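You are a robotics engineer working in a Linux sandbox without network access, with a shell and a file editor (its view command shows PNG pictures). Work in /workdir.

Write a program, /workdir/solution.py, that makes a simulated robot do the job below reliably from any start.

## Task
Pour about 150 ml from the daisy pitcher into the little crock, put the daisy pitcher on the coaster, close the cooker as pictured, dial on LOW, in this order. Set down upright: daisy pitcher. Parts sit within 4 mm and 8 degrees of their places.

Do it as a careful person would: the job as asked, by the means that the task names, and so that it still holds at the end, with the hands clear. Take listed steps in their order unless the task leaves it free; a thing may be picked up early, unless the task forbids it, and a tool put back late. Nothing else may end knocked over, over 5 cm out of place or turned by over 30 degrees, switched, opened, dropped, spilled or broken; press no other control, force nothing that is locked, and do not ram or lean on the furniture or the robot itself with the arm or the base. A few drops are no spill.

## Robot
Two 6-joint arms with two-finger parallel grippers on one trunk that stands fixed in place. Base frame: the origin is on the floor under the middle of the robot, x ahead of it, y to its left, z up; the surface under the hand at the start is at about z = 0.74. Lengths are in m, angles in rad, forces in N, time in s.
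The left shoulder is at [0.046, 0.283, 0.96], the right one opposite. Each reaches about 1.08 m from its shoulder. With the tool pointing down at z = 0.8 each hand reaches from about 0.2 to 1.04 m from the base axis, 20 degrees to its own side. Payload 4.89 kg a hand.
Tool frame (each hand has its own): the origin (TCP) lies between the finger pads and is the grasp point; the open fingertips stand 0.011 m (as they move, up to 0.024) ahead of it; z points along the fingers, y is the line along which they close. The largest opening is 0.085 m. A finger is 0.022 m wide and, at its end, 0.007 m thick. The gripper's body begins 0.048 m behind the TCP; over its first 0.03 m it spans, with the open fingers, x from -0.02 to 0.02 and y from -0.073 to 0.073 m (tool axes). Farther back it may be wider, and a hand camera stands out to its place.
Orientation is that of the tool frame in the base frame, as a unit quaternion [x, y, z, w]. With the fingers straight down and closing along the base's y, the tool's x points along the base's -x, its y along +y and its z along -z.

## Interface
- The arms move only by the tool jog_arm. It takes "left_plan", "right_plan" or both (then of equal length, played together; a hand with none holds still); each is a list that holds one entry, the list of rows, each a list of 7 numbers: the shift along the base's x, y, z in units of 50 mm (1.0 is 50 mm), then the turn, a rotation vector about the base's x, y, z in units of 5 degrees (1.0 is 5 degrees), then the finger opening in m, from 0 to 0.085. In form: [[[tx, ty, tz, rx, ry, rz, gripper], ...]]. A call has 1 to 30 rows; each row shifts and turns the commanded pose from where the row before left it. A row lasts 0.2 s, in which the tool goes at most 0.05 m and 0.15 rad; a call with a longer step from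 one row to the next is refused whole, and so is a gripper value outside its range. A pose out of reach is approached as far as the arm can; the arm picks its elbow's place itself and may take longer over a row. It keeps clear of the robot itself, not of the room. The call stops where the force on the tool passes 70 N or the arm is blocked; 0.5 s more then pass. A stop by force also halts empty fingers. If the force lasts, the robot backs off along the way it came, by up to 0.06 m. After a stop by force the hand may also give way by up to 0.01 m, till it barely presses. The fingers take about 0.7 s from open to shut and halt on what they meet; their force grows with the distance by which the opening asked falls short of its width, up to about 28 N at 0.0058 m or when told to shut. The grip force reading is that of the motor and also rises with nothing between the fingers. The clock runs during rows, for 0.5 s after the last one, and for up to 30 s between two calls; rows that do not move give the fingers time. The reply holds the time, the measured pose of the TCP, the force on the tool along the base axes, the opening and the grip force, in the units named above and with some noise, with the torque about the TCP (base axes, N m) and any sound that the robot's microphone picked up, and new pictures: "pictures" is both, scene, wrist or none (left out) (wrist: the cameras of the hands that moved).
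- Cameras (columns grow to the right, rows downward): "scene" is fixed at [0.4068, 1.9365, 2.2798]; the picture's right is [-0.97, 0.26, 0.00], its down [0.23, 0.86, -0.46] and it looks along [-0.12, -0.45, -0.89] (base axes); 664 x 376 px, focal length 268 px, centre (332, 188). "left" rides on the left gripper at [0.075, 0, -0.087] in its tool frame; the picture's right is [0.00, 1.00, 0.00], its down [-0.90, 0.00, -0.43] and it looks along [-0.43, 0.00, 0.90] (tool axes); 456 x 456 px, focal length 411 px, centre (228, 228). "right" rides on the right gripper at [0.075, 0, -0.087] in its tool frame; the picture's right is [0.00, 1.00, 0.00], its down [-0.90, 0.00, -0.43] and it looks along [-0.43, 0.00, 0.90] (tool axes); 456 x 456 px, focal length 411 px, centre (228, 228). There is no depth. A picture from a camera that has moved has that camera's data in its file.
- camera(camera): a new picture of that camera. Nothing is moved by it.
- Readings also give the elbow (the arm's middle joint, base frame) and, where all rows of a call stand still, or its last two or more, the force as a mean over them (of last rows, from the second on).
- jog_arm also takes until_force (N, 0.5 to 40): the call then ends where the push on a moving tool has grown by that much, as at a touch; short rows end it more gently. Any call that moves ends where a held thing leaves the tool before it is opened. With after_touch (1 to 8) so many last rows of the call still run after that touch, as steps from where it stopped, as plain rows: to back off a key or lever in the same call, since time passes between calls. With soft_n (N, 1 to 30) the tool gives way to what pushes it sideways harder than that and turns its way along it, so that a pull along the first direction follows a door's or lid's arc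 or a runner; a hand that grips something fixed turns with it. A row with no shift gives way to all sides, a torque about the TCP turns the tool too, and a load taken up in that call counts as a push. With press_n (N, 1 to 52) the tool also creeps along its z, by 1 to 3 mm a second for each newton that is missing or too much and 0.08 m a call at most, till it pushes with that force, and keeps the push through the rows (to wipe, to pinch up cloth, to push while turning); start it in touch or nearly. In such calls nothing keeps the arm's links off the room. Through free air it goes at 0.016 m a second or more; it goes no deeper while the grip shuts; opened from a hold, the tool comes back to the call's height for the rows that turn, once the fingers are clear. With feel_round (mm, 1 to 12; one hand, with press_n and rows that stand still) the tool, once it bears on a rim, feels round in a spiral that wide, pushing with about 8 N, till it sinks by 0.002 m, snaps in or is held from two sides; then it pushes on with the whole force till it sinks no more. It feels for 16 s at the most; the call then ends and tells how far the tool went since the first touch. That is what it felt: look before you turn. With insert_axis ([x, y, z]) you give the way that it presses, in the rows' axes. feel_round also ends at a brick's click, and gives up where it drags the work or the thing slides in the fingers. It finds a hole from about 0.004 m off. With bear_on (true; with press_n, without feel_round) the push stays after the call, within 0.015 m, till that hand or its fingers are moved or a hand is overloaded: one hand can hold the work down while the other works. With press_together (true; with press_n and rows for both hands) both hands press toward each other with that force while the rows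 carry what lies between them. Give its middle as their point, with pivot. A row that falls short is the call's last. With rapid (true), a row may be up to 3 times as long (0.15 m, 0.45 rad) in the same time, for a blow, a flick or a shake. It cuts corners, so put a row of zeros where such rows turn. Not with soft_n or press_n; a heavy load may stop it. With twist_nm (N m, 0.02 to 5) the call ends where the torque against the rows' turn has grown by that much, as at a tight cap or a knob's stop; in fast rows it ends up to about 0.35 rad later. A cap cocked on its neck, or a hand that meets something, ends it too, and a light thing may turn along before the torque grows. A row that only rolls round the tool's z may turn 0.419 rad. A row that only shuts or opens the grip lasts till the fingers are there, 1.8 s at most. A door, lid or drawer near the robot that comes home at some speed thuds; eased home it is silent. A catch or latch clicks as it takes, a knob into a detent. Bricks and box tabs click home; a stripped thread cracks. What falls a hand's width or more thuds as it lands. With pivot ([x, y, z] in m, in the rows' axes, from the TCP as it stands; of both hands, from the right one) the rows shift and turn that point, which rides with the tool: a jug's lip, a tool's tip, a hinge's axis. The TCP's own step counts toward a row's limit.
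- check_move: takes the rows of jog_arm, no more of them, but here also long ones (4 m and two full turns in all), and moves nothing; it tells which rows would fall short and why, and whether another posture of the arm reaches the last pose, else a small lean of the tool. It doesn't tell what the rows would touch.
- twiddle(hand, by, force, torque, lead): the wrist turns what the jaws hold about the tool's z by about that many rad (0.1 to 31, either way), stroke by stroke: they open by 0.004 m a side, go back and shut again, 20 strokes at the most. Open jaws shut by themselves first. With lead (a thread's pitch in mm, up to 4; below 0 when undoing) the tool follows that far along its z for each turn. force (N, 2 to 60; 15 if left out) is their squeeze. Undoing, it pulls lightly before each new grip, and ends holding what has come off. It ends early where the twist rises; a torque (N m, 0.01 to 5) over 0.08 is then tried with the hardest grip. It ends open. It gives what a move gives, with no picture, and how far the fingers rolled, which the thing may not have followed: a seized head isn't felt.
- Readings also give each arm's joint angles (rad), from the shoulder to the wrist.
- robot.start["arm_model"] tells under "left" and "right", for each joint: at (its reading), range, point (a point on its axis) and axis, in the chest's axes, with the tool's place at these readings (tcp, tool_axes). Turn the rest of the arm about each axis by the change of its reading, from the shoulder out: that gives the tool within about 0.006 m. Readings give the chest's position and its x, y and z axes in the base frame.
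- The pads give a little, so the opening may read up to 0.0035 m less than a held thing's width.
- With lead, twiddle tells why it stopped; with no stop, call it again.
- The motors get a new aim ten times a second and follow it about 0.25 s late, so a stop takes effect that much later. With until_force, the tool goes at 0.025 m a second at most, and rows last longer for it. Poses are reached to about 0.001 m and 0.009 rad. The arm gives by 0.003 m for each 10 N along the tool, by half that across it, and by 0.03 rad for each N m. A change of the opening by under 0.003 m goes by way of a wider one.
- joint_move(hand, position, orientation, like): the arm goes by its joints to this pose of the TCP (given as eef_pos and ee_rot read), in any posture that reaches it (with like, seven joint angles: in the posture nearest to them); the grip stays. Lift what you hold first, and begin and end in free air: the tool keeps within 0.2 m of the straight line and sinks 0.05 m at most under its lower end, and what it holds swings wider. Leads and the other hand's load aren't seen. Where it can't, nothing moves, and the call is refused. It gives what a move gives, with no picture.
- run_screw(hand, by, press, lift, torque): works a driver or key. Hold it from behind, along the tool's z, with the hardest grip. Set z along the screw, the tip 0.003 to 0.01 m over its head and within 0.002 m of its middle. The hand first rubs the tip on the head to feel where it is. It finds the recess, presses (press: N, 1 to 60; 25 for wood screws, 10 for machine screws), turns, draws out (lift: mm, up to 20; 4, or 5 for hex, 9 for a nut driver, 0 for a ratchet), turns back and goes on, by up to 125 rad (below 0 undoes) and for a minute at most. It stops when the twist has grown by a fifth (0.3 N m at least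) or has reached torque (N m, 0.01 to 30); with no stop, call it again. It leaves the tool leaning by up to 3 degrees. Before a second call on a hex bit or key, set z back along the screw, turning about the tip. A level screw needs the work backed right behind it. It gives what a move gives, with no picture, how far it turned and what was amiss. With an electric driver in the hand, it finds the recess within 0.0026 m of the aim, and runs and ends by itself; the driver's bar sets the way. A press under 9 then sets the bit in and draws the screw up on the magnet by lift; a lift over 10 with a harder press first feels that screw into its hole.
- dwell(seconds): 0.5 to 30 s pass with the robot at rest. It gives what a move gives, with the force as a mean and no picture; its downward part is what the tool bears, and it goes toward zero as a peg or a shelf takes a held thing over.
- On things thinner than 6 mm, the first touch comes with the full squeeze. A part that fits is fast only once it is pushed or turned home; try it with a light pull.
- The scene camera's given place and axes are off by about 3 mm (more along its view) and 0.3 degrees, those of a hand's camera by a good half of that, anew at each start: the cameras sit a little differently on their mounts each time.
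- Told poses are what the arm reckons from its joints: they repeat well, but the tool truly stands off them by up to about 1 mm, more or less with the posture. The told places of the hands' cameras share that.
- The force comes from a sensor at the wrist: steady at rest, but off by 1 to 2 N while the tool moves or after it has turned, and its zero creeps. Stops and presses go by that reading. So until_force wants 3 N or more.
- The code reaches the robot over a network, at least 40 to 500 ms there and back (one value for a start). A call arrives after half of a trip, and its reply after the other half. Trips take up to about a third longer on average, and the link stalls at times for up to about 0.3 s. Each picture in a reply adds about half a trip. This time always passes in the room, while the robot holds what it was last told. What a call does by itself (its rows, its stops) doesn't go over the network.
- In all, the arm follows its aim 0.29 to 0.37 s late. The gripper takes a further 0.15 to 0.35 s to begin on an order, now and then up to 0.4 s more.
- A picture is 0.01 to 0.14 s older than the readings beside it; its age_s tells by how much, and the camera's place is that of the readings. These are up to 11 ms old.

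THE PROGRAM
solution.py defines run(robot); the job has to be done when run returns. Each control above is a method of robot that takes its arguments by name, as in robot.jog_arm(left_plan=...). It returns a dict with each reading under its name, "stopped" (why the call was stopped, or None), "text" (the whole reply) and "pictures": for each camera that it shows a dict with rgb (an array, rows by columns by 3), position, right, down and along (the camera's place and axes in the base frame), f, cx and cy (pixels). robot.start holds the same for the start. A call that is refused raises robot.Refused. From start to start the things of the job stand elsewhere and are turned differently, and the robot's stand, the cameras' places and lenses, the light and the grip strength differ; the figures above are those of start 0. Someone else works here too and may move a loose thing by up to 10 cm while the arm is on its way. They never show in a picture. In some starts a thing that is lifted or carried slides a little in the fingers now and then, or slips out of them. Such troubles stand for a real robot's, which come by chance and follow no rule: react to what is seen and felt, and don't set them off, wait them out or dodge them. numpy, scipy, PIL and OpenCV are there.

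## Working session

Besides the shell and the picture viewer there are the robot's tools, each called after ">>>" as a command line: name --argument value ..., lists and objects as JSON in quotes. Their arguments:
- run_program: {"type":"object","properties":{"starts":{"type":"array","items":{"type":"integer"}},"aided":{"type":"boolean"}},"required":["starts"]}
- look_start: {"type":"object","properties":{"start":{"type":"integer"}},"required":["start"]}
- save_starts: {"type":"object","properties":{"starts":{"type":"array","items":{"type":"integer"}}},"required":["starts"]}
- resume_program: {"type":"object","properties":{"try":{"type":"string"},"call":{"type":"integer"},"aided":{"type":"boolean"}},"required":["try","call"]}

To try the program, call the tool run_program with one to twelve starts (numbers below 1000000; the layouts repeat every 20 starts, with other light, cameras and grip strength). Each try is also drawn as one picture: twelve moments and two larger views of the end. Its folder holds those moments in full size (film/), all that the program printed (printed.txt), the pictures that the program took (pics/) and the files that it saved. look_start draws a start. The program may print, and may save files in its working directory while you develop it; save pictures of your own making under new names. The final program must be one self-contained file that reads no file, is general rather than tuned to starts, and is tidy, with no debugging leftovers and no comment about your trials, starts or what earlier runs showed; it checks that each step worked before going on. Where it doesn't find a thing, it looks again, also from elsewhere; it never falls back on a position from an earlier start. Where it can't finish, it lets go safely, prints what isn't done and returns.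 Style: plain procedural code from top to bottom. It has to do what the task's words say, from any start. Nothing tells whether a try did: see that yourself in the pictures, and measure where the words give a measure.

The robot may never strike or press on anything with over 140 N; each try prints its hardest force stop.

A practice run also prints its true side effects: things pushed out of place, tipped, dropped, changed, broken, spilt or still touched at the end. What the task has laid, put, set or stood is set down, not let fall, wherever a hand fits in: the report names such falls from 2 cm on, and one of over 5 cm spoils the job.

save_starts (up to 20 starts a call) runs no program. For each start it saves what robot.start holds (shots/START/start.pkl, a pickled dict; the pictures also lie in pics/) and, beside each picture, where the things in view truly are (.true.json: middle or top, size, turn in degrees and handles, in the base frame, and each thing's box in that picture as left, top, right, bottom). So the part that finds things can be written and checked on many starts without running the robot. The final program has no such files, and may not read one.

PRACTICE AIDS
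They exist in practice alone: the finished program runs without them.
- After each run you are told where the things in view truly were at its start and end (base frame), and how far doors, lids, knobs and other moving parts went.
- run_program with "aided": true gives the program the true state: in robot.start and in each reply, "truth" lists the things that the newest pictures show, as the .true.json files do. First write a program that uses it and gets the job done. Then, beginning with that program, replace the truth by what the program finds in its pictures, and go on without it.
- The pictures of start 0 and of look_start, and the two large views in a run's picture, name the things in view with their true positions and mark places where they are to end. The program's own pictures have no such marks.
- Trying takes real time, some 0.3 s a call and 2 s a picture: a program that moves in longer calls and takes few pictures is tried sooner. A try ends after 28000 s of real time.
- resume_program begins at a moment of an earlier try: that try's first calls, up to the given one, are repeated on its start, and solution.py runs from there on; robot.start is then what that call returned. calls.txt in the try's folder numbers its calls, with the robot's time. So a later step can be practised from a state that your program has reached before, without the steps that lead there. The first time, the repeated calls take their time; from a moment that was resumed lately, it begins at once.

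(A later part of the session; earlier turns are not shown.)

```bash
ls -l --time-style=full-iso /workdir/runs | tail -5
```

```text
drwxr-xr-x 4 agent agent 4096 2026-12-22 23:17:47.796592618 +0000 010_start1
drwxr-xr-x 4 agent agent 4096 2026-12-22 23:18:48.880595538 +0000 011_start20
drwxr-xr-x 4 agent agent 4096 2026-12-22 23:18:51.544595666 +0000 011_start26
drwxr-xr-x 4 agent agent 4096 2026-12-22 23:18:50.364595609 +0000 011_start35
drwxr-xr-x 4 agent agent 4096 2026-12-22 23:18:47.324595464 +0000 011_start37
```

```bash
cd /workdir && ls -la . parts dev runs && cat build.sh && cat parts/00_head.py parts/10_geom.py parts/20_arm.py
```

```text
.:
total 84
drwxr-xr-x 10 agent agent  4096 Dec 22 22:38 .
drwxr-xr-x 22 root  root   4096 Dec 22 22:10 ..
drwxr-xr-x  2 agent agent  4096 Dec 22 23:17 __pycache__
-rwxr-xr-x  1 agent agent   203 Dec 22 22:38 build.sh
drwxr-xr-x  2 agent agent  4096 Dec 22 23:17 dev
drwxr-xr-x  2 agent agent  4096 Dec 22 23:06 parts
drwxr-xr-x  2 agent agent  4096 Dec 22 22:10 pics
drwxr-xr-x 15 agent agent  4096 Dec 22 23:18 runs
drwxr-xr-x 22 agent agent  4096 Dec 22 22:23 shots
-rw-r--r--  1 agent agent 34045 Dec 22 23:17 solution.py
drwxr-xr-x  3 agent agent  4096 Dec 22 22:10 start0
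drwxr-xr-x  2 agent agent  4096 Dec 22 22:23 view

dev:
total 52
drwxr-xr-x  2 agent agent 4096 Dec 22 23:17 .
drwxr-xr-x 10 agent agent 4096 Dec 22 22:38 ..
-rw-r--r--  1 agent agent 2821 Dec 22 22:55 aid.py
-rw-r--r--  1 agent agent 2157 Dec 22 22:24 base0.py
-rw-r--r--  1 agent agent 1402 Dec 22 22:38 m1.py
-rw-r--r--  1 agent agent 3833 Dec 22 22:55 m2.py
-rw-r--r--  1 agent agent 2663 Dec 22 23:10 m3.py
-rw-r--r--  1 agent agent  720 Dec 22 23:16 m4.py
-rw-r--r--  1 agent agent 1236 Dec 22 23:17 m5.py
-rw-r--r--  1 agent agent  843 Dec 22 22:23 montage.py
-rw-r--r--  1 agent agent  576 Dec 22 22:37 plantest.py
-rw-r--r--  1 agent agent  774 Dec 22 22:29 show.py
-rw-r--r--  1 agent agent 1609 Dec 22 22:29 util.py

parts:
total 56
drwxr-xr-x  2 agent agent 4096 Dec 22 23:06 .
drwxr-xr-x 10 agent agent 4096 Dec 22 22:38 ..
-rw-r--r--  1 agent agent 1797 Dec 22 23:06 00_head.py
-rw-r--r--  1 agent agent 2809 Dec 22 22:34 10_geom.py
-rw-r--r--  1 agent agent 4517 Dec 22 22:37 20_arm.py
-rw-r--r--  1 agent agent 8600 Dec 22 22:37 30_motion.py
-rw-r--r--  1 agent agent 1723 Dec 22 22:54 40_vision.py
-rw-r--r--  1 agent agent 5789 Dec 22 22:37 60_pour.py
-rw-r--r--  1 agent agent 4753 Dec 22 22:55 70_close.py

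runs:
total 60
drwxr-xr-x 15 agent agent 4096 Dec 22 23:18 .
drwxr-xr-x 10 agent agent 4096 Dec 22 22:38 ..
drwxr-xr-x  4 agent agent 4096 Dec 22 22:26 002_start3
drwxr-xr-x  4 agent agent 4096 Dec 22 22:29 003_start3
drwxr-xr-x  4 agent agent 4096 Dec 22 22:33 004_start3
drwxr-xr-x  4 agent agent 4096 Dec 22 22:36 005_start3
drwxr-xr-x  4 agent agent 4096 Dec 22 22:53 006_start3
drwxr-xr-x  4 agent agent 4096 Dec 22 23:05 007_start1
drwxr-xr-x  4 agent agent 4096 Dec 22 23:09 008_start1
drwxr-xr-x  4 agent agent 4096 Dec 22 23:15 009_start1
drwxr-xr-x  4 agent agent 4096 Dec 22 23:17 010_start1
drwxr-xr-x  4 agent agent 4096 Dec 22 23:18 011_start20
drwxr-xr-x  4 agent agent 4096 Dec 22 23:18 011_start26
drwxr-xr-x  4 agent agent 4096 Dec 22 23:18 011_start35
drwxr-xr-x  4 agent agent 4096 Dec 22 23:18 011_start37
#!/bin/bash
# build.sh [dev main]  : no arg = final
cd /workdir
if [ -z "$1" ]; then cat parts/*.py > solution.py; else cat parts/*.py dev/aid.py "$@" > solution.py; fi
python3 -m py_compile solution.py
"""Fill and close the little slow cooker.

Pours 150 ml from the daisy pitcher into the crock, stands the pitcher on the coaster,
then follows the leaflet: seal, lid, both clips, thermometer, dial on LOW.
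Everything is found with the two hand cameras. Lengths are in m, bearings in degrees.
"""

import itertools

import cv2
import numpy as np
from scipy import ndimage
from scipy.optimize import brentq, least_squares
from scipy.spatial.transform import Rotation

UP = np.array([0.0, 0.0, 1.0])

# The robot.
HANDS = ("left", "right")
OTHER = {"left": "right", "right": "left"}
SIDE = {"left": -1, "right": 1}
UPPER_ARM, FOREARM, WRIST_ACROSS, WRIST_LINK, WRIST_TO_TCP = 0.425, 0.392, 0.134, 0.1, 0.242
JOINT_LOW = np.array([-1.9, -1.2, 0.25, -1.05, 0.35, -2.98])
JOINT_HIGH = np.array([1.9, 1.8, 2.75, 4.2, 2.8, 2.98])
WIDE_OPEN = 0.085

# The things, as heights above the floor and as sizes.
TABLE = 0.74
CROCK_TOP, FLANGE_TOP, COOKER_TOP = TABLE + 0.112, TABLE + 0.108, TABLE + 0.095
CROCK_BORE, COLLAR_RADIUS, FLANGE_RADIUS, COOKER_RADIUS = 0.055, 0.0585, 0.07, 0.075
HINGE_OUT, HINGE_HEIGHT, CLIP_OPEN = 0.083, TABLE + 0.082, 70.0
DIAL_OUT, DIAL_TOP, PANEL_TOP = 0.102, TABLE + 0.046, TABLE + 0.028
PITCHER_RADIUS, PITCHER_BORE, PITCHER_HEIGHT, PITCHER_DEPTH, SPOUT_OUT = 0.029, 0.026, 0.12, 0.116, 0.035
COASTER_RADIUS, COASTER_TOP = 0.056, TABLE + 0.006
SEAL_INNER, SEAL_OUTER, SEAL_THICKNESS = 0.06, 0.069, 0.008
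LID_RADIUS, LID_HEIGHT, KNOB_RADIUS = 0.069, 0.05, 0.0137
HEAD_RADIUS, HEAD_THICKNESS, PROBE_LENGTH = 0.017, 0.014, 0.11
BOARD_TOP = TABLE + 0.01
KNOB_SEATED = TABLE + 0.156

POUR_ML = 150.0

state = {}   # the robot, its newest readings and what its hands hold
scene = {}   # where the things were last seen


class Trouble(Exception):
    """A step could not be done."""


# ---------------------------------------------------------------- geometry

def unit(v):
    v = np.asarray(v, float)
    return v / np.maximum(np.linalg.norm(v, axis=-1, keepdims=True), 1e-12)


def heading(degrees):
    """Level unit vectors at these bearings."""
    a = np.radians(degrees)
    return np.stack([np.cos(a), np.sin(a), np.zeros_like(a)], -1)


def bearing(v):
    return float(np.degrees(np.arctan2(v[1], v[0])))


def wrap(degrees):
    return (degrees + 180.0) % 360.0 - 180.0


def angle_between(a, b):
    return float(np.degrees(np.arccos(np.clip(unit(a) @ unit(b), -1, 1))))


def at_height(point, z):
    return np.array([point[0], point[1], z], float)


def level_gap(a, b):
    return float(np.hypot(a[0] - b[0], a[1] - b[1]))


def frame(origin, z, x):
    """A 4 x 4 pose with this z axis, and its x axis as near to x as can be."""
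    z = unit(z)
    x = unit(x - z * np.dot(x, z))
    pose = np.eye(4)
    pose[:3] = np.column_stack([x, np.cross(z, x), z, origin])
    return pose


def shifted(pose, shift):
    pose = pose.copy()
    pose[:3, 3] += shift
    return pose


def turned(pose, axis, degrees, about):
    """The pose turned round an axis through the point `about`."""
    turn = np.eye(4)
    turn[:3, :3] = Rotation.from_rotvec(unit(axis) * np.radians(degrees)).as_matrix()
    turn[:3, 3] = about - turn[:3, :3] @ about
    return turn @ pose


def apply(pose, points):
    return np.asarray(points, float) @ pose[:3, :3].T + pose[:3, 3]


def difference(a, b):
    """The shift and the rotation vector that lead from pose a to pose b."""
    return b[:3, 3] - a[:3, 3], Rotation.from_matrix(b[:3, :3] @ a[:3, :3].T).as_rotvec()


def line(a, b, step=0.04, turn=0.12, ease=False):
    """Poses on the straight way from a (left out) to b."""
    shift, spin = difference(a, b)
    rows = max(np.linalg.norm(shift) / step, np.linalg.norm(spin) / turn)
    count = max(1, int(np.ceil(rows * (1.5 if ease else 1.0))))
    part = np.arange(1, count + 1) / count
    if ease:
        part = part * part * (3 - 2 * part)
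    poses = np.tile(a, (count, 1, 1))
    poses[:, :3, 3] += part[:, None] * shift
    poses[:, :3, :3] = Rotation.from_rotvec(part[:, None] * spin).as_matrix() @ a[:3, :3]
    return list(poses)


def tool_pose(point, side, lean=0.0, ahead=0.0):
    """The tool pointing down with its camera toward the bearing `side`, its fingers
    swung that way by `lean` degrees, and `point` lying `ahead` of the TCP."""
    s, c = np.sin(np.radians(lean)), np.cos(np.radians(lean))
    z = s * heading(side) - c * UP
    return frame(point - ahead * z, z, c * heading(side) + s * UP)


def fingertip(opening):
    """How far the fingertips stand ahead of the TCP at this opening."""
    return np.sqrt(0.05715 ** 2 - (opening / 2 - 0.005) ** 2) - 0.0328


# ---------------------------------------------------------------- arm model

def arm_points(hand, joints):
    """Shoulder, elbow, three wrist points and the tool pose for rows of six joint angles."""
    q = np.atleast_2d(joints).T[:, :, None]
    s = SIDE[hand]
    out = heading(np.degrees(s * q[0, :, 0]))
    across = np.cross(UP, out)
    shoulder = state["shoulder"][hand] + 0 * out
    elbow = shoulder + UPPER_ARM * (np.sin(q[1]) * out + np.cos(q[1]) * UP)
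    wrist1 = elbow + FOREARM * (np.sin(q[1] + q[2]) * out + np.cos(q[1] + q[2]) * UP)
    wrist2 = wrist1 + s * WRIST_ACROSS * across
    dip = q[1] + q[2] - q[3]
    link = np.cos(dip) * out - np.sin(dip) * UP
    wrist3 = wrist2 + WRIST_LINK * link
    z = -np.sin(q[4]) * np.cross(link, across) + s * np.cos(q[4]) * across
    x = -np.cos(q[5]) * link - s * np.sin(q[5]) * np.cross(z, link)
    tool = np.tile(np.eye(4), (len(z), 1, 1))
    tool[:, :3] = np.stack([x, np.cross(z, x), z, wrist3 + WRIST_TO_TCP * z], -1)
    return shoulder, elbow, wrist1, wrist2, wrist3, tool


def solve_joints(hand, poses):
    """Elbow-up joint angles for tool poses, and how far (rad) each stays from the arm's limits."""
    poses = np.reshape(poses, (-1, 4, 4))
    s = SIDE[hand]
    x, z = poses[:, :3, 0], poses[:, :3, 2]
    wrist = poses[:, :3, 3] - WRIST_TO_TCP * z - state["shoulder"][hand]
    spread = np.maximum(np.hypot(wrist[:, 0], wrist[:, 1]), WRIST_ACROSS)
    swing = np.arctan2(wrist[:, 1], wrist[:, 0]) - np.arcsin(s * WRIST_ACROSS / spread)
    out = heading(np.degrees(swing))
    across = np.cross(UP, out)
    sideways = np.sum(z * across, 1)
    link = unit(np.cross(z, across))
    dip = np.arctan2(-link[:, 2], np.sum(link * out, 1))
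    wrist1 = wrist - WRIST_LINK * link
    far, high = np.sum(wrist1 * out, 1), wrist1[:, 2]
    bend = (far ** 2 + high ** 2 - UPPER_ARM ** 2 - FOREARM ** 2) / (2 * UPPER_ARM * FOREARM)
    elbow = np.arccos(np.clip(bend, -1, 1))
    lift = np.arctan2(far, high) - np.arctan2(FOREARM * np.sin(elbow), UPPER_ARM + FOREARM * np.cos(elbow))
    roll = np.arctan2(-s * np.sum(x * np.cross(z, link), 1), -np.sum(x * link, 1))
    joints = np.column_stack([s * swing, lift, elbow, lift + elbow - dip,
                              np.arccos(np.clip(s * sideways, -1, 1)), roll])
    spare = np.minimum(joints - JOINT_LOW, JOINT_HIGH - joints).min(1)
    return joints, np.where(spread < 0.25, -1.0, spare)


def hand_balls(opening):
    """The gripper and its camera as balls (x, y, z, radius) in the tool frame; the pads come first."""
    tip, half = fingertip(opening), opening / 2
    knuckle = np.array([0, 0.053 + 0.1 * opening, -0.063 - 0.25 * opening, 0.012])
    joint = np.array([0.006, half + 0.024, tip - 0.05, 0.01])
    finger = np.array([[0.008, half + 0.0035, tip - 0.003, 0.0038], [0.005, half + 0.007, tip - 0.019, 0.007],
                       [0.003, half + 0.01, tip - 0.036, 0.01], [0.011, half + 0.008, tip - 0.05, 0.009],
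                       joint, (joint + knuckle) / 2, knuckle])
    mirrors = np.array([[a, b, 1, 1] for a in (1, -1) for b in (1, -1)])
    body = [[0, 0.014, -0.066, 0.021], [0, -0.014, -0.066, 0.021], [0, 0, -0.12, 0.044], [0, 0, -0.175, 0.046],
            [0, 0, -0.242, 0.06], [-0.042, 0, -0.1, 0.025], [0.08, 0, -0.099, 0.026]]
    return np.vstack([(finger[:, None] * mirrors).reshape(-1, 4), body])


def arm_balls(hand, joints, opening, load=()):
    """Centres (rows of joints, balls, 3) and radii of balls that cover a hand, its arm and its load."""
    shoulder, elbow, wrist1, wrist2, _, tool = arm_points(hand, joints)
    local = np.vstack([hand_balls(opening), np.reshape(load, (-1, 4))])
    near = np.einsum("nij,bj->nbi", tool[:, :3, :3], local[:, :3]) + tool[:, None, :3, 3]
    links = [wrist2] + [wrist1 + t * (elbow - wrist1) for t in np.linspace(0, 1, 6)]
    links += [elbow + wrist2 - wrist1 + t * (shoulder - elbow) for t in np.linspace(0, 1, 5)]
    radii = np.concatenate([local[:, 3], [0.062] * 2, [0.05] * 4, [0.07] * 6])
    return np.concatenate([near, np.stack(links, 1)], 1), radii


def solid_distance(points, solid):
    """Distance from points to a box (pose, three half sizes) or an upright cylinder (pose, two)."""
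    pose, half = solid
    local = np.abs((points - pose[:3, 3]) @ pose[:3, :3])
    if len(half) == 2:
        local = np.stack([np.hypot(local[..., 0], local[..., 1]), local[..., 2]], -1)
    over = local - half
    return np.linalg.norm(np.maximum(over, 0), axis=-1) + np.minimum(over.max(-1), 0)
```

```bash
cd /workdir && cat parts/30_motion.py parts/40_vision.py
```

```text
# ---------------------------------------------------------------- keeping clear

def post(centre, radius, top):
    return frame(at_height(centre, (top + TABLE) / 2), UP, heading(0.0)), (radius, (top - TABLE) / 2)


def box(centre, toward, half):
    return frame(centre, UP, heading(toward)), half


def solids():
    """What the arms must keep clear of, as (name, solid) pairs."""
    found = [("table", box(np.array([0.6, 0, TABLE - 0.5]), 0.0, (2, 2, 0.5))),
             ("trunk", box(np.array([-0.03, 0, 0.7]), 0.0, (0.17, 0.55, 0.1)))]
    if "crock" in scene:
        crock, front = scene["crock"], scene["front"]
        found += [("cooker", post(crock, COOKER_RADIUS, CROCK_TOP)),
                  ("dial", box(at_height(crock, TABLE) + DIAL_OUT * heading(front), front,
                               (0.03, 0.04, DIAL_TOP - TABLE)))]
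        for out in (front - 90, front + 90):
            found.append(("clips", box(at_height(crock, HINGE_HEIGHT + 0.012) + 0.105 * heading(out), out,
                                       (0.03, 0.015, 0.026))))
    if "pitcher" in scene:
        pitcher = scene["pitcher"]
        spout = bearing(pitcher[:3, 0])
        found += [("pitcher", post(pitcher[:3, 3], PITCHER_RADIUS, pitcher[2, 3])),
                  ("handle", box(apply(pitcher, [-0.044, 0, -0.053]), spout, (0.016, 0.005, 0.036)))]
    if "lid" in scene:
        found += [("lid", post(scene["lid"], LID_RADIUS, scene["lid"][2] - 0.033)),
                  ("knob", post(scene["lid"], HEAD_RADIUS, scene["lid"][2]))]
    if "seal" in scene:
        found.append(("seal", post(scene["seal"], SEAL_OUTER, scene["seal"][2])))
    if "thermometer" in scene:
        head = scene["thermometer"][0]
        found.append(("thermometer", post(head, HEAD_RADIUS, head[2] + HEAD_RADIUS)))
    if "block" in scene:
        found.append(("block", post(scene["block"], 0.02, scene["block"][2])))
    if "leaflet" in scene:
        leaflet = scene["leaflet"]
        back = -unit(at_height(leaflet[:3, 2], 0))
        found += [("leaflet", (shifted(leaflet, -0.08 * leaflet[:3, 2]), (0.215, 0.155, 0.08))),
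                  ("wall", box(leaflet[:3, 3] + 0.66 * back, bearing(back), (0.5, 0.7, 1.5)))]
    return found


def clearance(hand, joints, opening, load=(), skip=(), other=False):
    """The least distance from the arm and its load to anything else, for each row of joints."""
    centres, radii = arm_balls(hand, joints, opening, load)
    gaps = []
    for name, solid in solids():
        if name not in skip:
            gap = solid_distance(centres, solid) - radii
            gaps.append(gap[:, 4:].min(1) if name == "table" and "pads" in skip else gap.min(1))
    own = np.linalg.norm(centres[:, :-12, None] - centres[:, None, -10:], axis=-1)
    gaps.append((own - radii[:-12, None] - radii[-10:]).min((1, 2)) + 0.01)
    if other:
        far = OTHER[hand]
        theirs, sizes = arm_balls(far, joints_of(far), width_of(far), state["load"][far])
        apart = np.linalg.norm(centres[:, :, None] - theirs[0], axis=-1) - radii[:, None] - sizes
        gaps.append(apart.min((1, 2)) - 0.015)
    return np.min(gaps, 0)


def strain(hand, poses, opening, load=(), skip=(), other=False, joined=True):
    """How awkward a run of tool poses is: 0 with room to spare, inf if it can't be done."""
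    joints, spare = solve_joints(hand, poses)
    if spare.min() < 0 or (joined and np.abs(np.diff(joints, axis=0)).max(initial=0) > 1.3):
        return np.inf
    room = clearance(hand, joints, opening, load, skip, other).min()
    if room < 0.002:
        return np.inf
    return 2 * max(0.0, 1 - spare.min() / 0.3) ** 2 + 5 * max(0.0, 1 - room / 0.025) ** 2


def cheapest(options, extra_cost):
    """The (cost, *choice) option that is cheapest with extra_cost(*choice) added; None if none works."""
    best, least = None, np.inf
    for cost, *choice in sorted(options, key=lambda option: option[0]):
        if cost >= least:
            break
        cost += extra_cost(*choice)
        if cost < least:
            best, least = choice, cost
    return best


# ---------------------------------------------------------------- moving

def pose_of(hand):
    pose = np.eye(4)
    pose[:3, :3] = Rotation.from_quat(state["readings"][hand + "_ee_rot"]).as_matrix()
    pose[:3, 3] = state["readings"][hand + "_eef_pos"]
    return pose


def joints_of(hand):
    return np.delete(state["readings"][hand + "_joint angles"], 2)


def width_of(hand):
    return state["readings"][hand + "_grip_width"]


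def force_of(hand):
    readings = state["readings"]
    return np.array(readings.get(hand + "_mean force", readings[hand + "_force"]))


def play(hand, poses, rest=0, **options):
    """Lead the tool through the poses, one row each, then rest. Returns why it stopped, or None."""
    rows, last = [], pose_of(hand)
    for pose in poses:
        for part in line(last, pose, 0.048, 0.145):
            shift, spin = difference(last, part)
            rows.append([*(shift / 0.05), *(np.degrees(spin) / 5)])
            last = part
    rows = [[float(v) for v in [*row, state["opening"][hand]]] for row in rows + [[0] * 6] * rest]
    for first in range(0, len(rows), 30):
        reply = state["robot"].jog_arm(**{hand + "_plan": [rows[first:first + 30]]}, **options)
        state["readings"] = reply
        if reply["stopped"]:
            return reply["stopped"]
    return None


def go(hand, pose, step=0.035, **options):
    return play(hand, line(pose_of(hand), pose, step, ease="until_force" not in options), **options)


def settle(hand, pose, point=(0, 0, 0), within=0.0005):
    """Nudge the tool until the point that it carries (tool axes) is where `pose` would put it."""
    for _ in range(5):
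        miss = apply(pose, point) - apply(pose_of(hand), point)
        if np.abs(miss).max() < within or play(hand, [shifted(pose_of(hand), 0.8 * miss)]):
            return


def set_grip(hand, opening):
    state["opening"][hand] = opening
    play(hand, [], rest=4)
    return width_of(hand)


def joint_line(stations):
    """Rows of joint angles that lead through the stations."""
    rows = [stations[0]]
    for a, b in zip(stations, stations[1:]):
        count = max(2, int(np.ceil(np.abs((b - a) * [2, 2, 1.5, 1, 1, 1]).max() / 0.09)))
        part = np.arange(1, count + 1)[:, None] / count
        rows += list(a + (b - a) * part * part * (3 - 2 * part))
    return np.array(rows)


def free_route(hand, goal):
    """Joint angles along a clear way to the goal pose, or None."""
    start = pose_of(hand)

    def raised(pose, lift):
        inward = unit(at_height(state["shoulder"][hand] - pose[:3, 3], 0))
        for pull in (0.0, 0.4, 1.0):
            joints, spare = solve_joints(hand, shifted(pose, lift * (UP + pull * inward)))
            if lift and spare[0] > 0:
                return [joints[0]]
        return []

    ends = solve_joints(hand, [start, goal])[0]
    tucked = np.array([ends[:, 0].mean(), -0.1, 1.5, 1.4, np.pi / 2, ends[:, 5].mean()])
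    lifts = sorted(itertools.product((0.0, 0.08, 0.18), repeat=2), key=sum)
    for wanted, middle, (rise, drop) in itertools.product((0.035, 0.012), ([], [tucked]), lifts):
        route = joint_line([ends[0]] + raised(start, rise) + middle + raised(goal, drop) + [ends[1]])
        room = clearance(hand, route, width_of(hand), state["load"][hand], other=True)
        places = arm_points(hand, route)[-1][:, :3, 3]
        allowed = [room[end] - 0.004 + 0.2 * np.linalg.norm(places - places[end], axis=1) for end in (0, -1)]
        if np.all(room >= np.minimum(wanted, np.minimum(*allowed))):
            return route
    return None


def travel(hand, goal):
    """Take the tool to a pose by a clear way."""
    route = free_route(hand, goal)
    if route is None:
        raise Trouble(f"no clear way for the {hand} hand")
    stopped = play(hand, list(arm_points(hand, route[1:])[-1]))
    if np.linalg.norm(difference(pose_of(hand), goal)[0]) > 0.01:
        raise Trouble(f"the {hand} hand was held up ({stopped})")


def park(hand):
    """Draw a hand up and aside, out of the other one's way."""
    for swing in (15.0, 40.0, 65.0, 85.0):
        place = state["shoulder"][hand] + 0.36 * heading(-SIDE[hand] * swing) + 0.26 * UP
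        if "crock" not in scene or level_gap(place, scene["crock"]) > 0.45:
            break
    if np.linalg.norm(pose_of(hand)[:3, 3] - place) > 0.02:
        travel(hand, tool_pose(place, 180 - SIDE[hand] * swing))


def reach(hand, goal):
    """Travel, with the other hand out of the way."""
    park(OTHER[hand])
    travel(hand, goal)


# ---------------------------------------------------------------- pictures

def view_of(picture):
    """A picture with its camera's pose, and its colours as logarithms, so that edges count alike in any light."""
    camera = frame(picture["position"], picture["along"], np.array(picture["right"]))
    rgb = cv2.GaussianBlur(np.asarray(picture["rgb"], np.float32), (0, 0), 0.6)
    return {"camera": camera, "f": picture["f"], "centre": np.array([picture["cx"], picture["cy"]]) - 0.5,
            "rgb": rgb, "free": np.ones(rgb.shape[:2], np.float32)}


def eye(view):
    return view["camera"][:3, 3]


def project(view, points):
    local = (points - eye(view)) @ view["camera"][:3, :3]
    return view["centre"] + view["f"] * local[..., :2] / np.maximum(local[..., 2:], 1e-3)


def ray(view, pixels):
    flat = (np.asarray(pixels, float) - view["centre"]) / view["f"]
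    return unit(np.concatenate([flat, np.ones_like(flat[..., :1])], -1) @ view["camera"][:3, :3].T)


def on_level(view, pixels, z):
    rays = ray(view, pixels)
    return eye(view) + rays * (z - eye(view)[2]) / rays[..., 2:]


def sample(image, pixels):
    """Bilinear values at pixel positions of any shape; zero outside the picture."""
    flat = np.asarray(pixels, np.float32).reshape(-1, 2)
    grid = np.pad(flat, ((0, -len(flat) % 512), (0, 0))).reshape(-1, 512, 2)
    values = cv2.remap(image, grid, None, cv2.INTER_LINEAR)
    return values.reshape(-1, *image.shape[2:])[:len(flat)].reshape(*np.shape(pixels)[:-1], *image.shape[2:])


def circle(centre, radius, count=72):
    """Points of a level circle, and the outward direction at each."""
    out = heading(np.arange(count) * 360.0 / count)
    return centre + radius * out, out
```

```bash
cd /workdir && cat parts/60_pour.py parts/70_close.py dev/aid.py
```

```text
# ---------------------------------------------------------------- pouring

PITCHER_BALLS = np.array([[0, 0, -z, 0.032] for z in (0.02, 0.045, 0.07, 0.095)]
                         + [[-0.05, 0, -z, 0.016] for z in (0.03, 0.06)]
                         + [[0.022 * x, 0.022 * y, -0.113, 0.009] for x, y in ((1, 0), (-1, 0), (0, 1), (0, -1))])


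def carried(pose, balls):
    """Balls given in a thing's frame, in the frame in which that thing has this pose."""
    return np.column_stack([apply(pose, balls[:, :3]), balls[:, 3]])


def held_at_tilt(tilt):
    """The ml that stay in the pitcher when it is tipped this far toward its spout."""
    x = np.linspace(-PITCHER_BORE, PITCHER_BORE, 400)
    depth = np.clip(PITCHER_DEPTH - (PITCHER_BORE - x) * np.tan(np.radians(tilt)), 0, None)
    return 1e6 * np.sum(2 * np.sqrt(np.abs(PITCHER_BORE ** 2 - x ** 2)) * depth) * (x[1] - x[0])


def tilt_keeping(ml):
    ml = np.clip(ml, held_at_tilt(89.0) + 0.01, held_at_tilt(0.0) - 0.01)
    return brentq(lambda tilt: held_at_tilt(tilt) - ml, 0.0, 89.0)


def pouring_pose(toward, tilt, extra):
    """The pitcher tipped toward a bearing, its lip over the crock and its belly clear of the rim."""
    a = np.radians(max(tilt, 1.0))
    height = CROCK_TOP + 0.024 + extra + min(PITCHER_HEIGHT * np.cos(a), 0.05 / np.tan(a))
    lip = at_height(scene["crock"], height) - 0.014 * heading(toward)
    upright = frame(lip - SPOUT_OUT * heading(toward), UP, heading(toward))
    return turned(upright, heading(toward + 90), tilt, lip)


def upright_way(hand, in_hand, a, b, step=0.03, turn=0.12):
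    """Tool poses that carry the upright pitcher from a to b, turning it the way the wrist allows."""
    short = wrap(bearing(b[:3, 0]) - bearing(a[:3, 0]))
    shift = b[:3, 3] - a[:3, 3]
    first = a @ np.linalg.inv(in_hand)
    for spin in (short, short - np.copysign(360, short)):
        count = int(1.5 * max(np.linalg.norm(shift) / step, np.radians(abs(spin)) / turn)) + 2
        parts = [t * t * (3 - 2 * t) for t in np.linspace(0, 1, count)]
        way = [shifted(turned(first, UP, t * spin, a[:3, 3]), t * shift) for t in parts]
        if np.abs(np.diff(solve_joints(hand, way)[0], axis=0)).max() < 1.3:
            break
    return way


def carrying_pose(place, spout):
    return frame(at_height(place, CROCK_TOP + PITCHER_HEIGHT + 0.04), UP, heading(spout))


def plan_pour(hand, in_hand, start):
    """The best (cost, bearing, extra height) for pouring with this grip, from the carrying pose `start`."""
    load, to_tool = carried(in_hand, PITCHER_BALLS), np.linalg.inv(in_hand)
    spout = bearing(start[:3, 0])

    def cost(toward, extra):
        tipping = [pouring_pose(toward, tilt, extra) @ to_tool for tilt in (0, 25, 45, 60, 72, 86)]
        total = strain(hand, tipping, 2 * PITCHER_RADIUS, load, ("pitcher", "handle"))
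        if np.isfinite(total):
            way = upright_way(hand, in_hand, start, carrying_pose(scene["crock"], toward), 0.1, 0.5)
            total += strain(hand, way, 2 * PITCHER_RADIUS, load, ("pitcher", "handle"))
        return total

    options = [(abs(turn) / 150 + 40 * extra, spout + turn, extra)
               for turn in np.arange(-180.0, 180.0, 20.0) for extra in (0.0, 0.02)]
    choice = cheapest(options, cost)
    if choice is None:
        return np.inf, None, None
    return cost(*choice) + abs(choice[0] - spout) / 150 + 40 * choice[1], *choice


def plan_standing(hand, in_hand, start):
    """The best (cost, spout bearing) for standing the pitcher on the coaster with this grip."""
    load, to_tool = carried(in_hand, PITCHER_BALLS), np.linalg.inv(in_hand)

    def cost(spout):
        down = frame(scene["coaster"] + PITCHER_HEIGHT * UP, UP, heading(spout)) @ to_tool
        total = strain(hand, [down, shifted(down, -0.07 * down[:3, 2])], WIDE_OPEN, skip=("pitcher", "handle"))
        if np.isfinite(total):
            way = upright_way(hand, in_hand, start, carrying_pose(scene["coaster"], spout), 0.1, 0.5)
            total += strain(hand, way + [shifted(down, 0.03 * UP)], 2 * PITCHER_RADIUS, load, ("pitcher", "handle"))
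        return total

    options = [(abs(turn) / 150, bearing(start[:3, 0]) + turn) for turn in np.arange(-180.0, 180.0, 20.0)]
    choice = cheapest(options, cost)
    return (np.inf, None) if choice is None else (cost(*choice), choice[0])


def pitcher_grip(side, lean):
    """The tool round the pitcher's neck, its camera `side` degrees from the spout."""
    pitcher = scene["pitcher"]
    return tool_pose(pitcher[:3, 3] - 0.028 * UP, bearing(pitcher[:3, 0]) + side, lean)


def plan_pitcher_grip():
    """(hand, side, lean) of a grip that serves for lifting, pouring and setting down."""
    pitcher = scene["pitcher"]
    lifted = carrying_pose(pitcher[:3, 3], bearing(pitcher[:3, 0]))

    def cost(hand, side, lean):
        grip = pitcher_grip(side, lean)
        way_in = [shifted(grip, -back * grip[:3, 2]) for back in (0.09, 0.06, 0.03, 0.0)]
        total = strain(hand, way_in, 0.08, skip=("pitcher",))
        if np.isfinite(total):
            in_hand = np.linalg.inv(grip) @ pitcher
            pouring, toward, _ = plan_pour(hand, in_hand, lifted)
            total += pouring
        if np.isfinite(total):
            total += plan_standing(hand, in_hand, carrying_pose(scene["crock"], toward))[0]
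        return total

    options = []
    for hand, flip, skew, lean in itertools.product(HANDS, (0, 180), range(-45, 46, 15), range(-60, 61, 10)):
        toward_spout = lean if flip == 0 else -lean
        options.append((abs(skew) / 45 + abs(toward_spout - 25) / 50 + abs(lean - 25) / 50, hand, flip + skew, lean))
    choice = cheapest(options, cost)
    if choice is None:
        raise Trouble("the pitcher can't be gripped for pouring")
    return choice


# ---------------------------------------------------------------- closing the cooker

def seal_grip(centre, around, flip):
    """The tool astride the seal's band at the bearing `around`; centre is the middle of the seal's top."""
    band = centre + (SEAL_INNER + SEAL_OUTER) / 2 * heading(around)
    return tool_pose(band, around + flip, 0.0, fingertip(0.009) - 0.005)


def plan_seal():
    """(hand, bearing of the grip on the board, the same on the crock, camera side)."""
    seat = at_height(scene["crock"], FLANGE_TOP + SEAL_THICKNESS)

    def cost(hand, take, lay, flip):
        ends = seal_grip(scene["seal"], take, flip), seal_grip(seat + 0.01 * UP, lay, flip)
        return (strain(hand, [ends[0], shifted(ends[0], 0.15 * UP)], 0.03, skip=("seal", "pads"))
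                + strain(hand, [ends[1], shifted(ends[1], 0.06 * UP)], 0.03, skip=("cooker",)))

    options = []
    for hand, take, turn, flip in itertools.product(HANDS, np.arange(0.0, 360.0, 20.0), (0, -40, 40, -80, 80), (-90, 90)):
        home = bearing(state["shoulder"][hand] - scene["crock"])
        awkward = abs(wrap(take + flip - home)) / 180 + abs(turn) / 100
        options.append((awkward + 3 * level_gap(scene["seal"], state["shoulder"][hand]), hand, take, take + turn, flip))
    choice = cheapest(options, cost)
    if choice is None:
        raise Trouble("the seal can't be reached")
    return choice


def knob_grip(top, side, lean):
    return tool_pose(top - 0.009 * UP, side, lean, fingertip(2 * KNOB_RADIUS) - 0.009)


def plan_lid():
    """(hand, camera side at the pick-up, the same on the crock, lean)."""
    seat = at_height(scene["crock"], KNOB_SEATED)

    def cost(hand, take, lay, lean):
        ends = knob_grip(scene["lid"], take, lean), knob_grip(seat, lay, lean)
        return (strain(hand, [ends[0], shifted(ends[0], 0.15 * UP)], 0.06, skip=("lid", "knob"))
                + strain(hand, [ends[1], shifted(ends[1], 0.05 * UP)], 0.06))

    options = []
    for hand, take, lay, lean in itertools.product(HANDS, (0, -60, 60), (0, -60, 60), (0, -20, 20)):
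        shoulder = state["shoulder"][hand]
        awkward = (abs(take) + abs(lay) + 3 * abs(lean)) / 100 + 3 * level_gap(scene["lid"], shoulder)
        options.append((awkward, hand, bearing(shoulder - scene["lid"]) + take, bearing(shoulder - seat) + lay, lean))
    choice = cheapest(options, cost)
    if choice is None:
        raise Trouble("the lid can't be reached")
    return choice


def clip_point(out, angle, along, outward=0.0):
    """A point of the clip on the side `out`, swung open by `angle`, measured from its hinge."""
    s, c = np.sin(np.radians(angle)), np.cos(np.radians(angle))
    hinge = at_height(scene["crock"], HINGE_HEIGHT) + HINGE_OUT * heading(out)
    return hinge + (along * s + outward * c) * heading(out) + (along * c - outward * s) * UP


PROBE_BALLS = np.array([[0, 0, -z, 0.004] for z in np.linspace(0.02, PROBE_LENGTH, 7)])


def thermometer_pose(head, tip):
    """Origin in the head, z from the tip to the head, y level."""
    return frame(head, head - tip, UP)


def head_grip(head, tip, flip, lean):
    return tool_pose(head, bearing(tip - head) + flip, -lean if flip else lean, fingertip(2 * HEAD_RADIUS) - 0.008)


def plan_insertion(hand, in_hand):
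    """The best (cost, bearing) for standing the held thermometer in the lid's knob."""
    to_tool = np.linalg.inv(in_hand)
    home = bearing(state["shoulder"][hand] - scene["lid"])
    best = np.inf, None
    for turn in np.arange(0.0, 360.0, 20.0):
        seated = frame(scene["lid"] + HEAD_THICKNESS / 2 * UP, UP, heading(turn)) @ to_tool
        cost = strain(hand, [shifted(seated, 0.14 * UP), seated, shifted(seated, -0.05 * seated[:3, 2])], 0.05, skip=("knob",))
        cost += abs(wrap(bearing(-seated[:3, 2]) - home)) / 120
        best = min(best, (cost, turn), key=lambda option: option[0])
    return best


def plan_thermometer():
    """(hand, flip, lean) of a grip on the head from which the stem can be stood upright."""
    head, tip = scene["thermometer"]

    def cost(hand, flip, lean):
        grip = head_grip(head, tip, flip, lean)
        total = strain(hand, [grip, shifted(grip, 0.04 * UP), shifted(grip, 0.1 * UP)], 0.05, skip=("thermometer", "pads"))
        if np.isfinite(total):
            total += plan_insertion(hand, np.linalg.inv(grip) @ thermometer_pose(head, tip))[0]
        return total

    options = [(abs(lean - 30) / 30 + flip / 180 + 2 * level_gap(head, state["shoulder"][hand]), hand, flip, lean)
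               for hand, flip, lean in itertools.product(HANDS, (0, 180), range(-20, 51, 10))]
    choice = cheapest(options, cost)
    if choice is None:
        raise Trouble("the thermometer can't be reached")
    return choice


# ---- dev only
import time,pickle
TR={}
def logwrap(robot):
    class W:
        start=robot.start; Refused=robot.Refused
        def __getattr__(s,n):
            f=getattr(robot,n)
            def g(**k):
                r=f(**k)
                for t in r.get('truth') or []: TR[t['name']]=t
                state['n']=state.get('n',0)+1
                if n=='jog_arm':
                    h='left' if 'left_plan' in k else 'right'
                    extra=[l for l in r['text'].split('\n') if not l.startswith(('left','right','chest','clock'))]
                    if VERB or r['stopped'] or extra: print(' #%d'%state['n'],r['clock'],h[0],len(k[h+'_plan'][0]),r[h+'_eef_pos'],'F',r[h+'_force'],'w',r[h+'_grip_width'],r[h+'_finger_force'],[e[:75] for e in extra] or '')
                return r
            return g
    for t in robot.start.get('truth') or []: TR[t['name']]=t
    np.set_printoptions(precision=4,suppress=True,linewidth=200)
    return W()
VERB=True
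def from_truth(T):
    g=lambda n:np.array(T[n].get('centre',T[n].get('top')))
    scene['crock']=at_height(g('little crock'),CROCK_TOP);scene['front']=T['little crock']['yaw']-90
    y=T['daisy pitcher']['yaw'];scene['pitcher']=frame(g('daisy pitcher')+.06*UP+.017*heading(y),UP,heading(y))
    scene['coaster']=at_height(g('coaster'),COASTER_TOP)
    scene['lid']=g('little cooker lid')+.025*UP;scene['seal']=g('lid seal')+.004*UP
    t=T['dial thermometer'];a=heading(t['yaw']-90)*np.sin(np.radians(t['tilt']))+UP*np.cos(np.radians(t['tilt']))
    scene['thermometer']=(g('dial thermometer')+a*.0515,g('dial thermometer')-a*.0585)
    if 'slow cooker leaflet' in T: c=g('slow cooker leaflet');f=T['slow cooker leaflet']['yaw']-90
    else: f=scene['front'];c=at_height(scene['crock'],.873)-.35*heading(f)+.1*heading(f+90)
    scene['leaflet']=frame(c+.025*heading(f),heading(f)*.883+UP*.47,heading(f+90))
def setup(robot):
    state.update(robot=robot,readings=robot.start,load={h:() for h in HANDS},opening={h:WIDE_OPEN for h in HANDS},
      shoulder={'left':np.array([.06,.42,.96]),'right':np.array([.06,-.42,.96])})
def snap(h): return state['robot'].camera(camera=h)['pictures'][h]
MOUNT=np.eye(4);MOUNT[:3,:3]=Rotation.from_matrix(np.array([[0,1,0],[-0.9026,0,-0.4305],[-0.4305,0,0.9026]]).T).as_matrix();MOUNT[:3,3]=[.075,0,-.087]
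def dview(h,target,az,el,dist):
    opts=[]
    for da in range(-180,180,20):
      for de in (0,-10,10,-20):
        for roll in range(0,360,30):
            n=heading(az+da)*np.cos(np.radians(el+de))+UP*np.sin(np.radians(el+de))
            c=turned(frame(target+dist*n,-n,heading(az+da+90.)),n,roll,target)
            opts.append((abs(da)/90+abs(de)/20+abs(wrap(roll-180))/300,c@np.linalg.inv(MOUNT)))
    ch=cheapest(opts,lambda p:strain(h,[p],WIDE_OPEN,other=True))
    travel(h,ch[0]);return snap(h)
```

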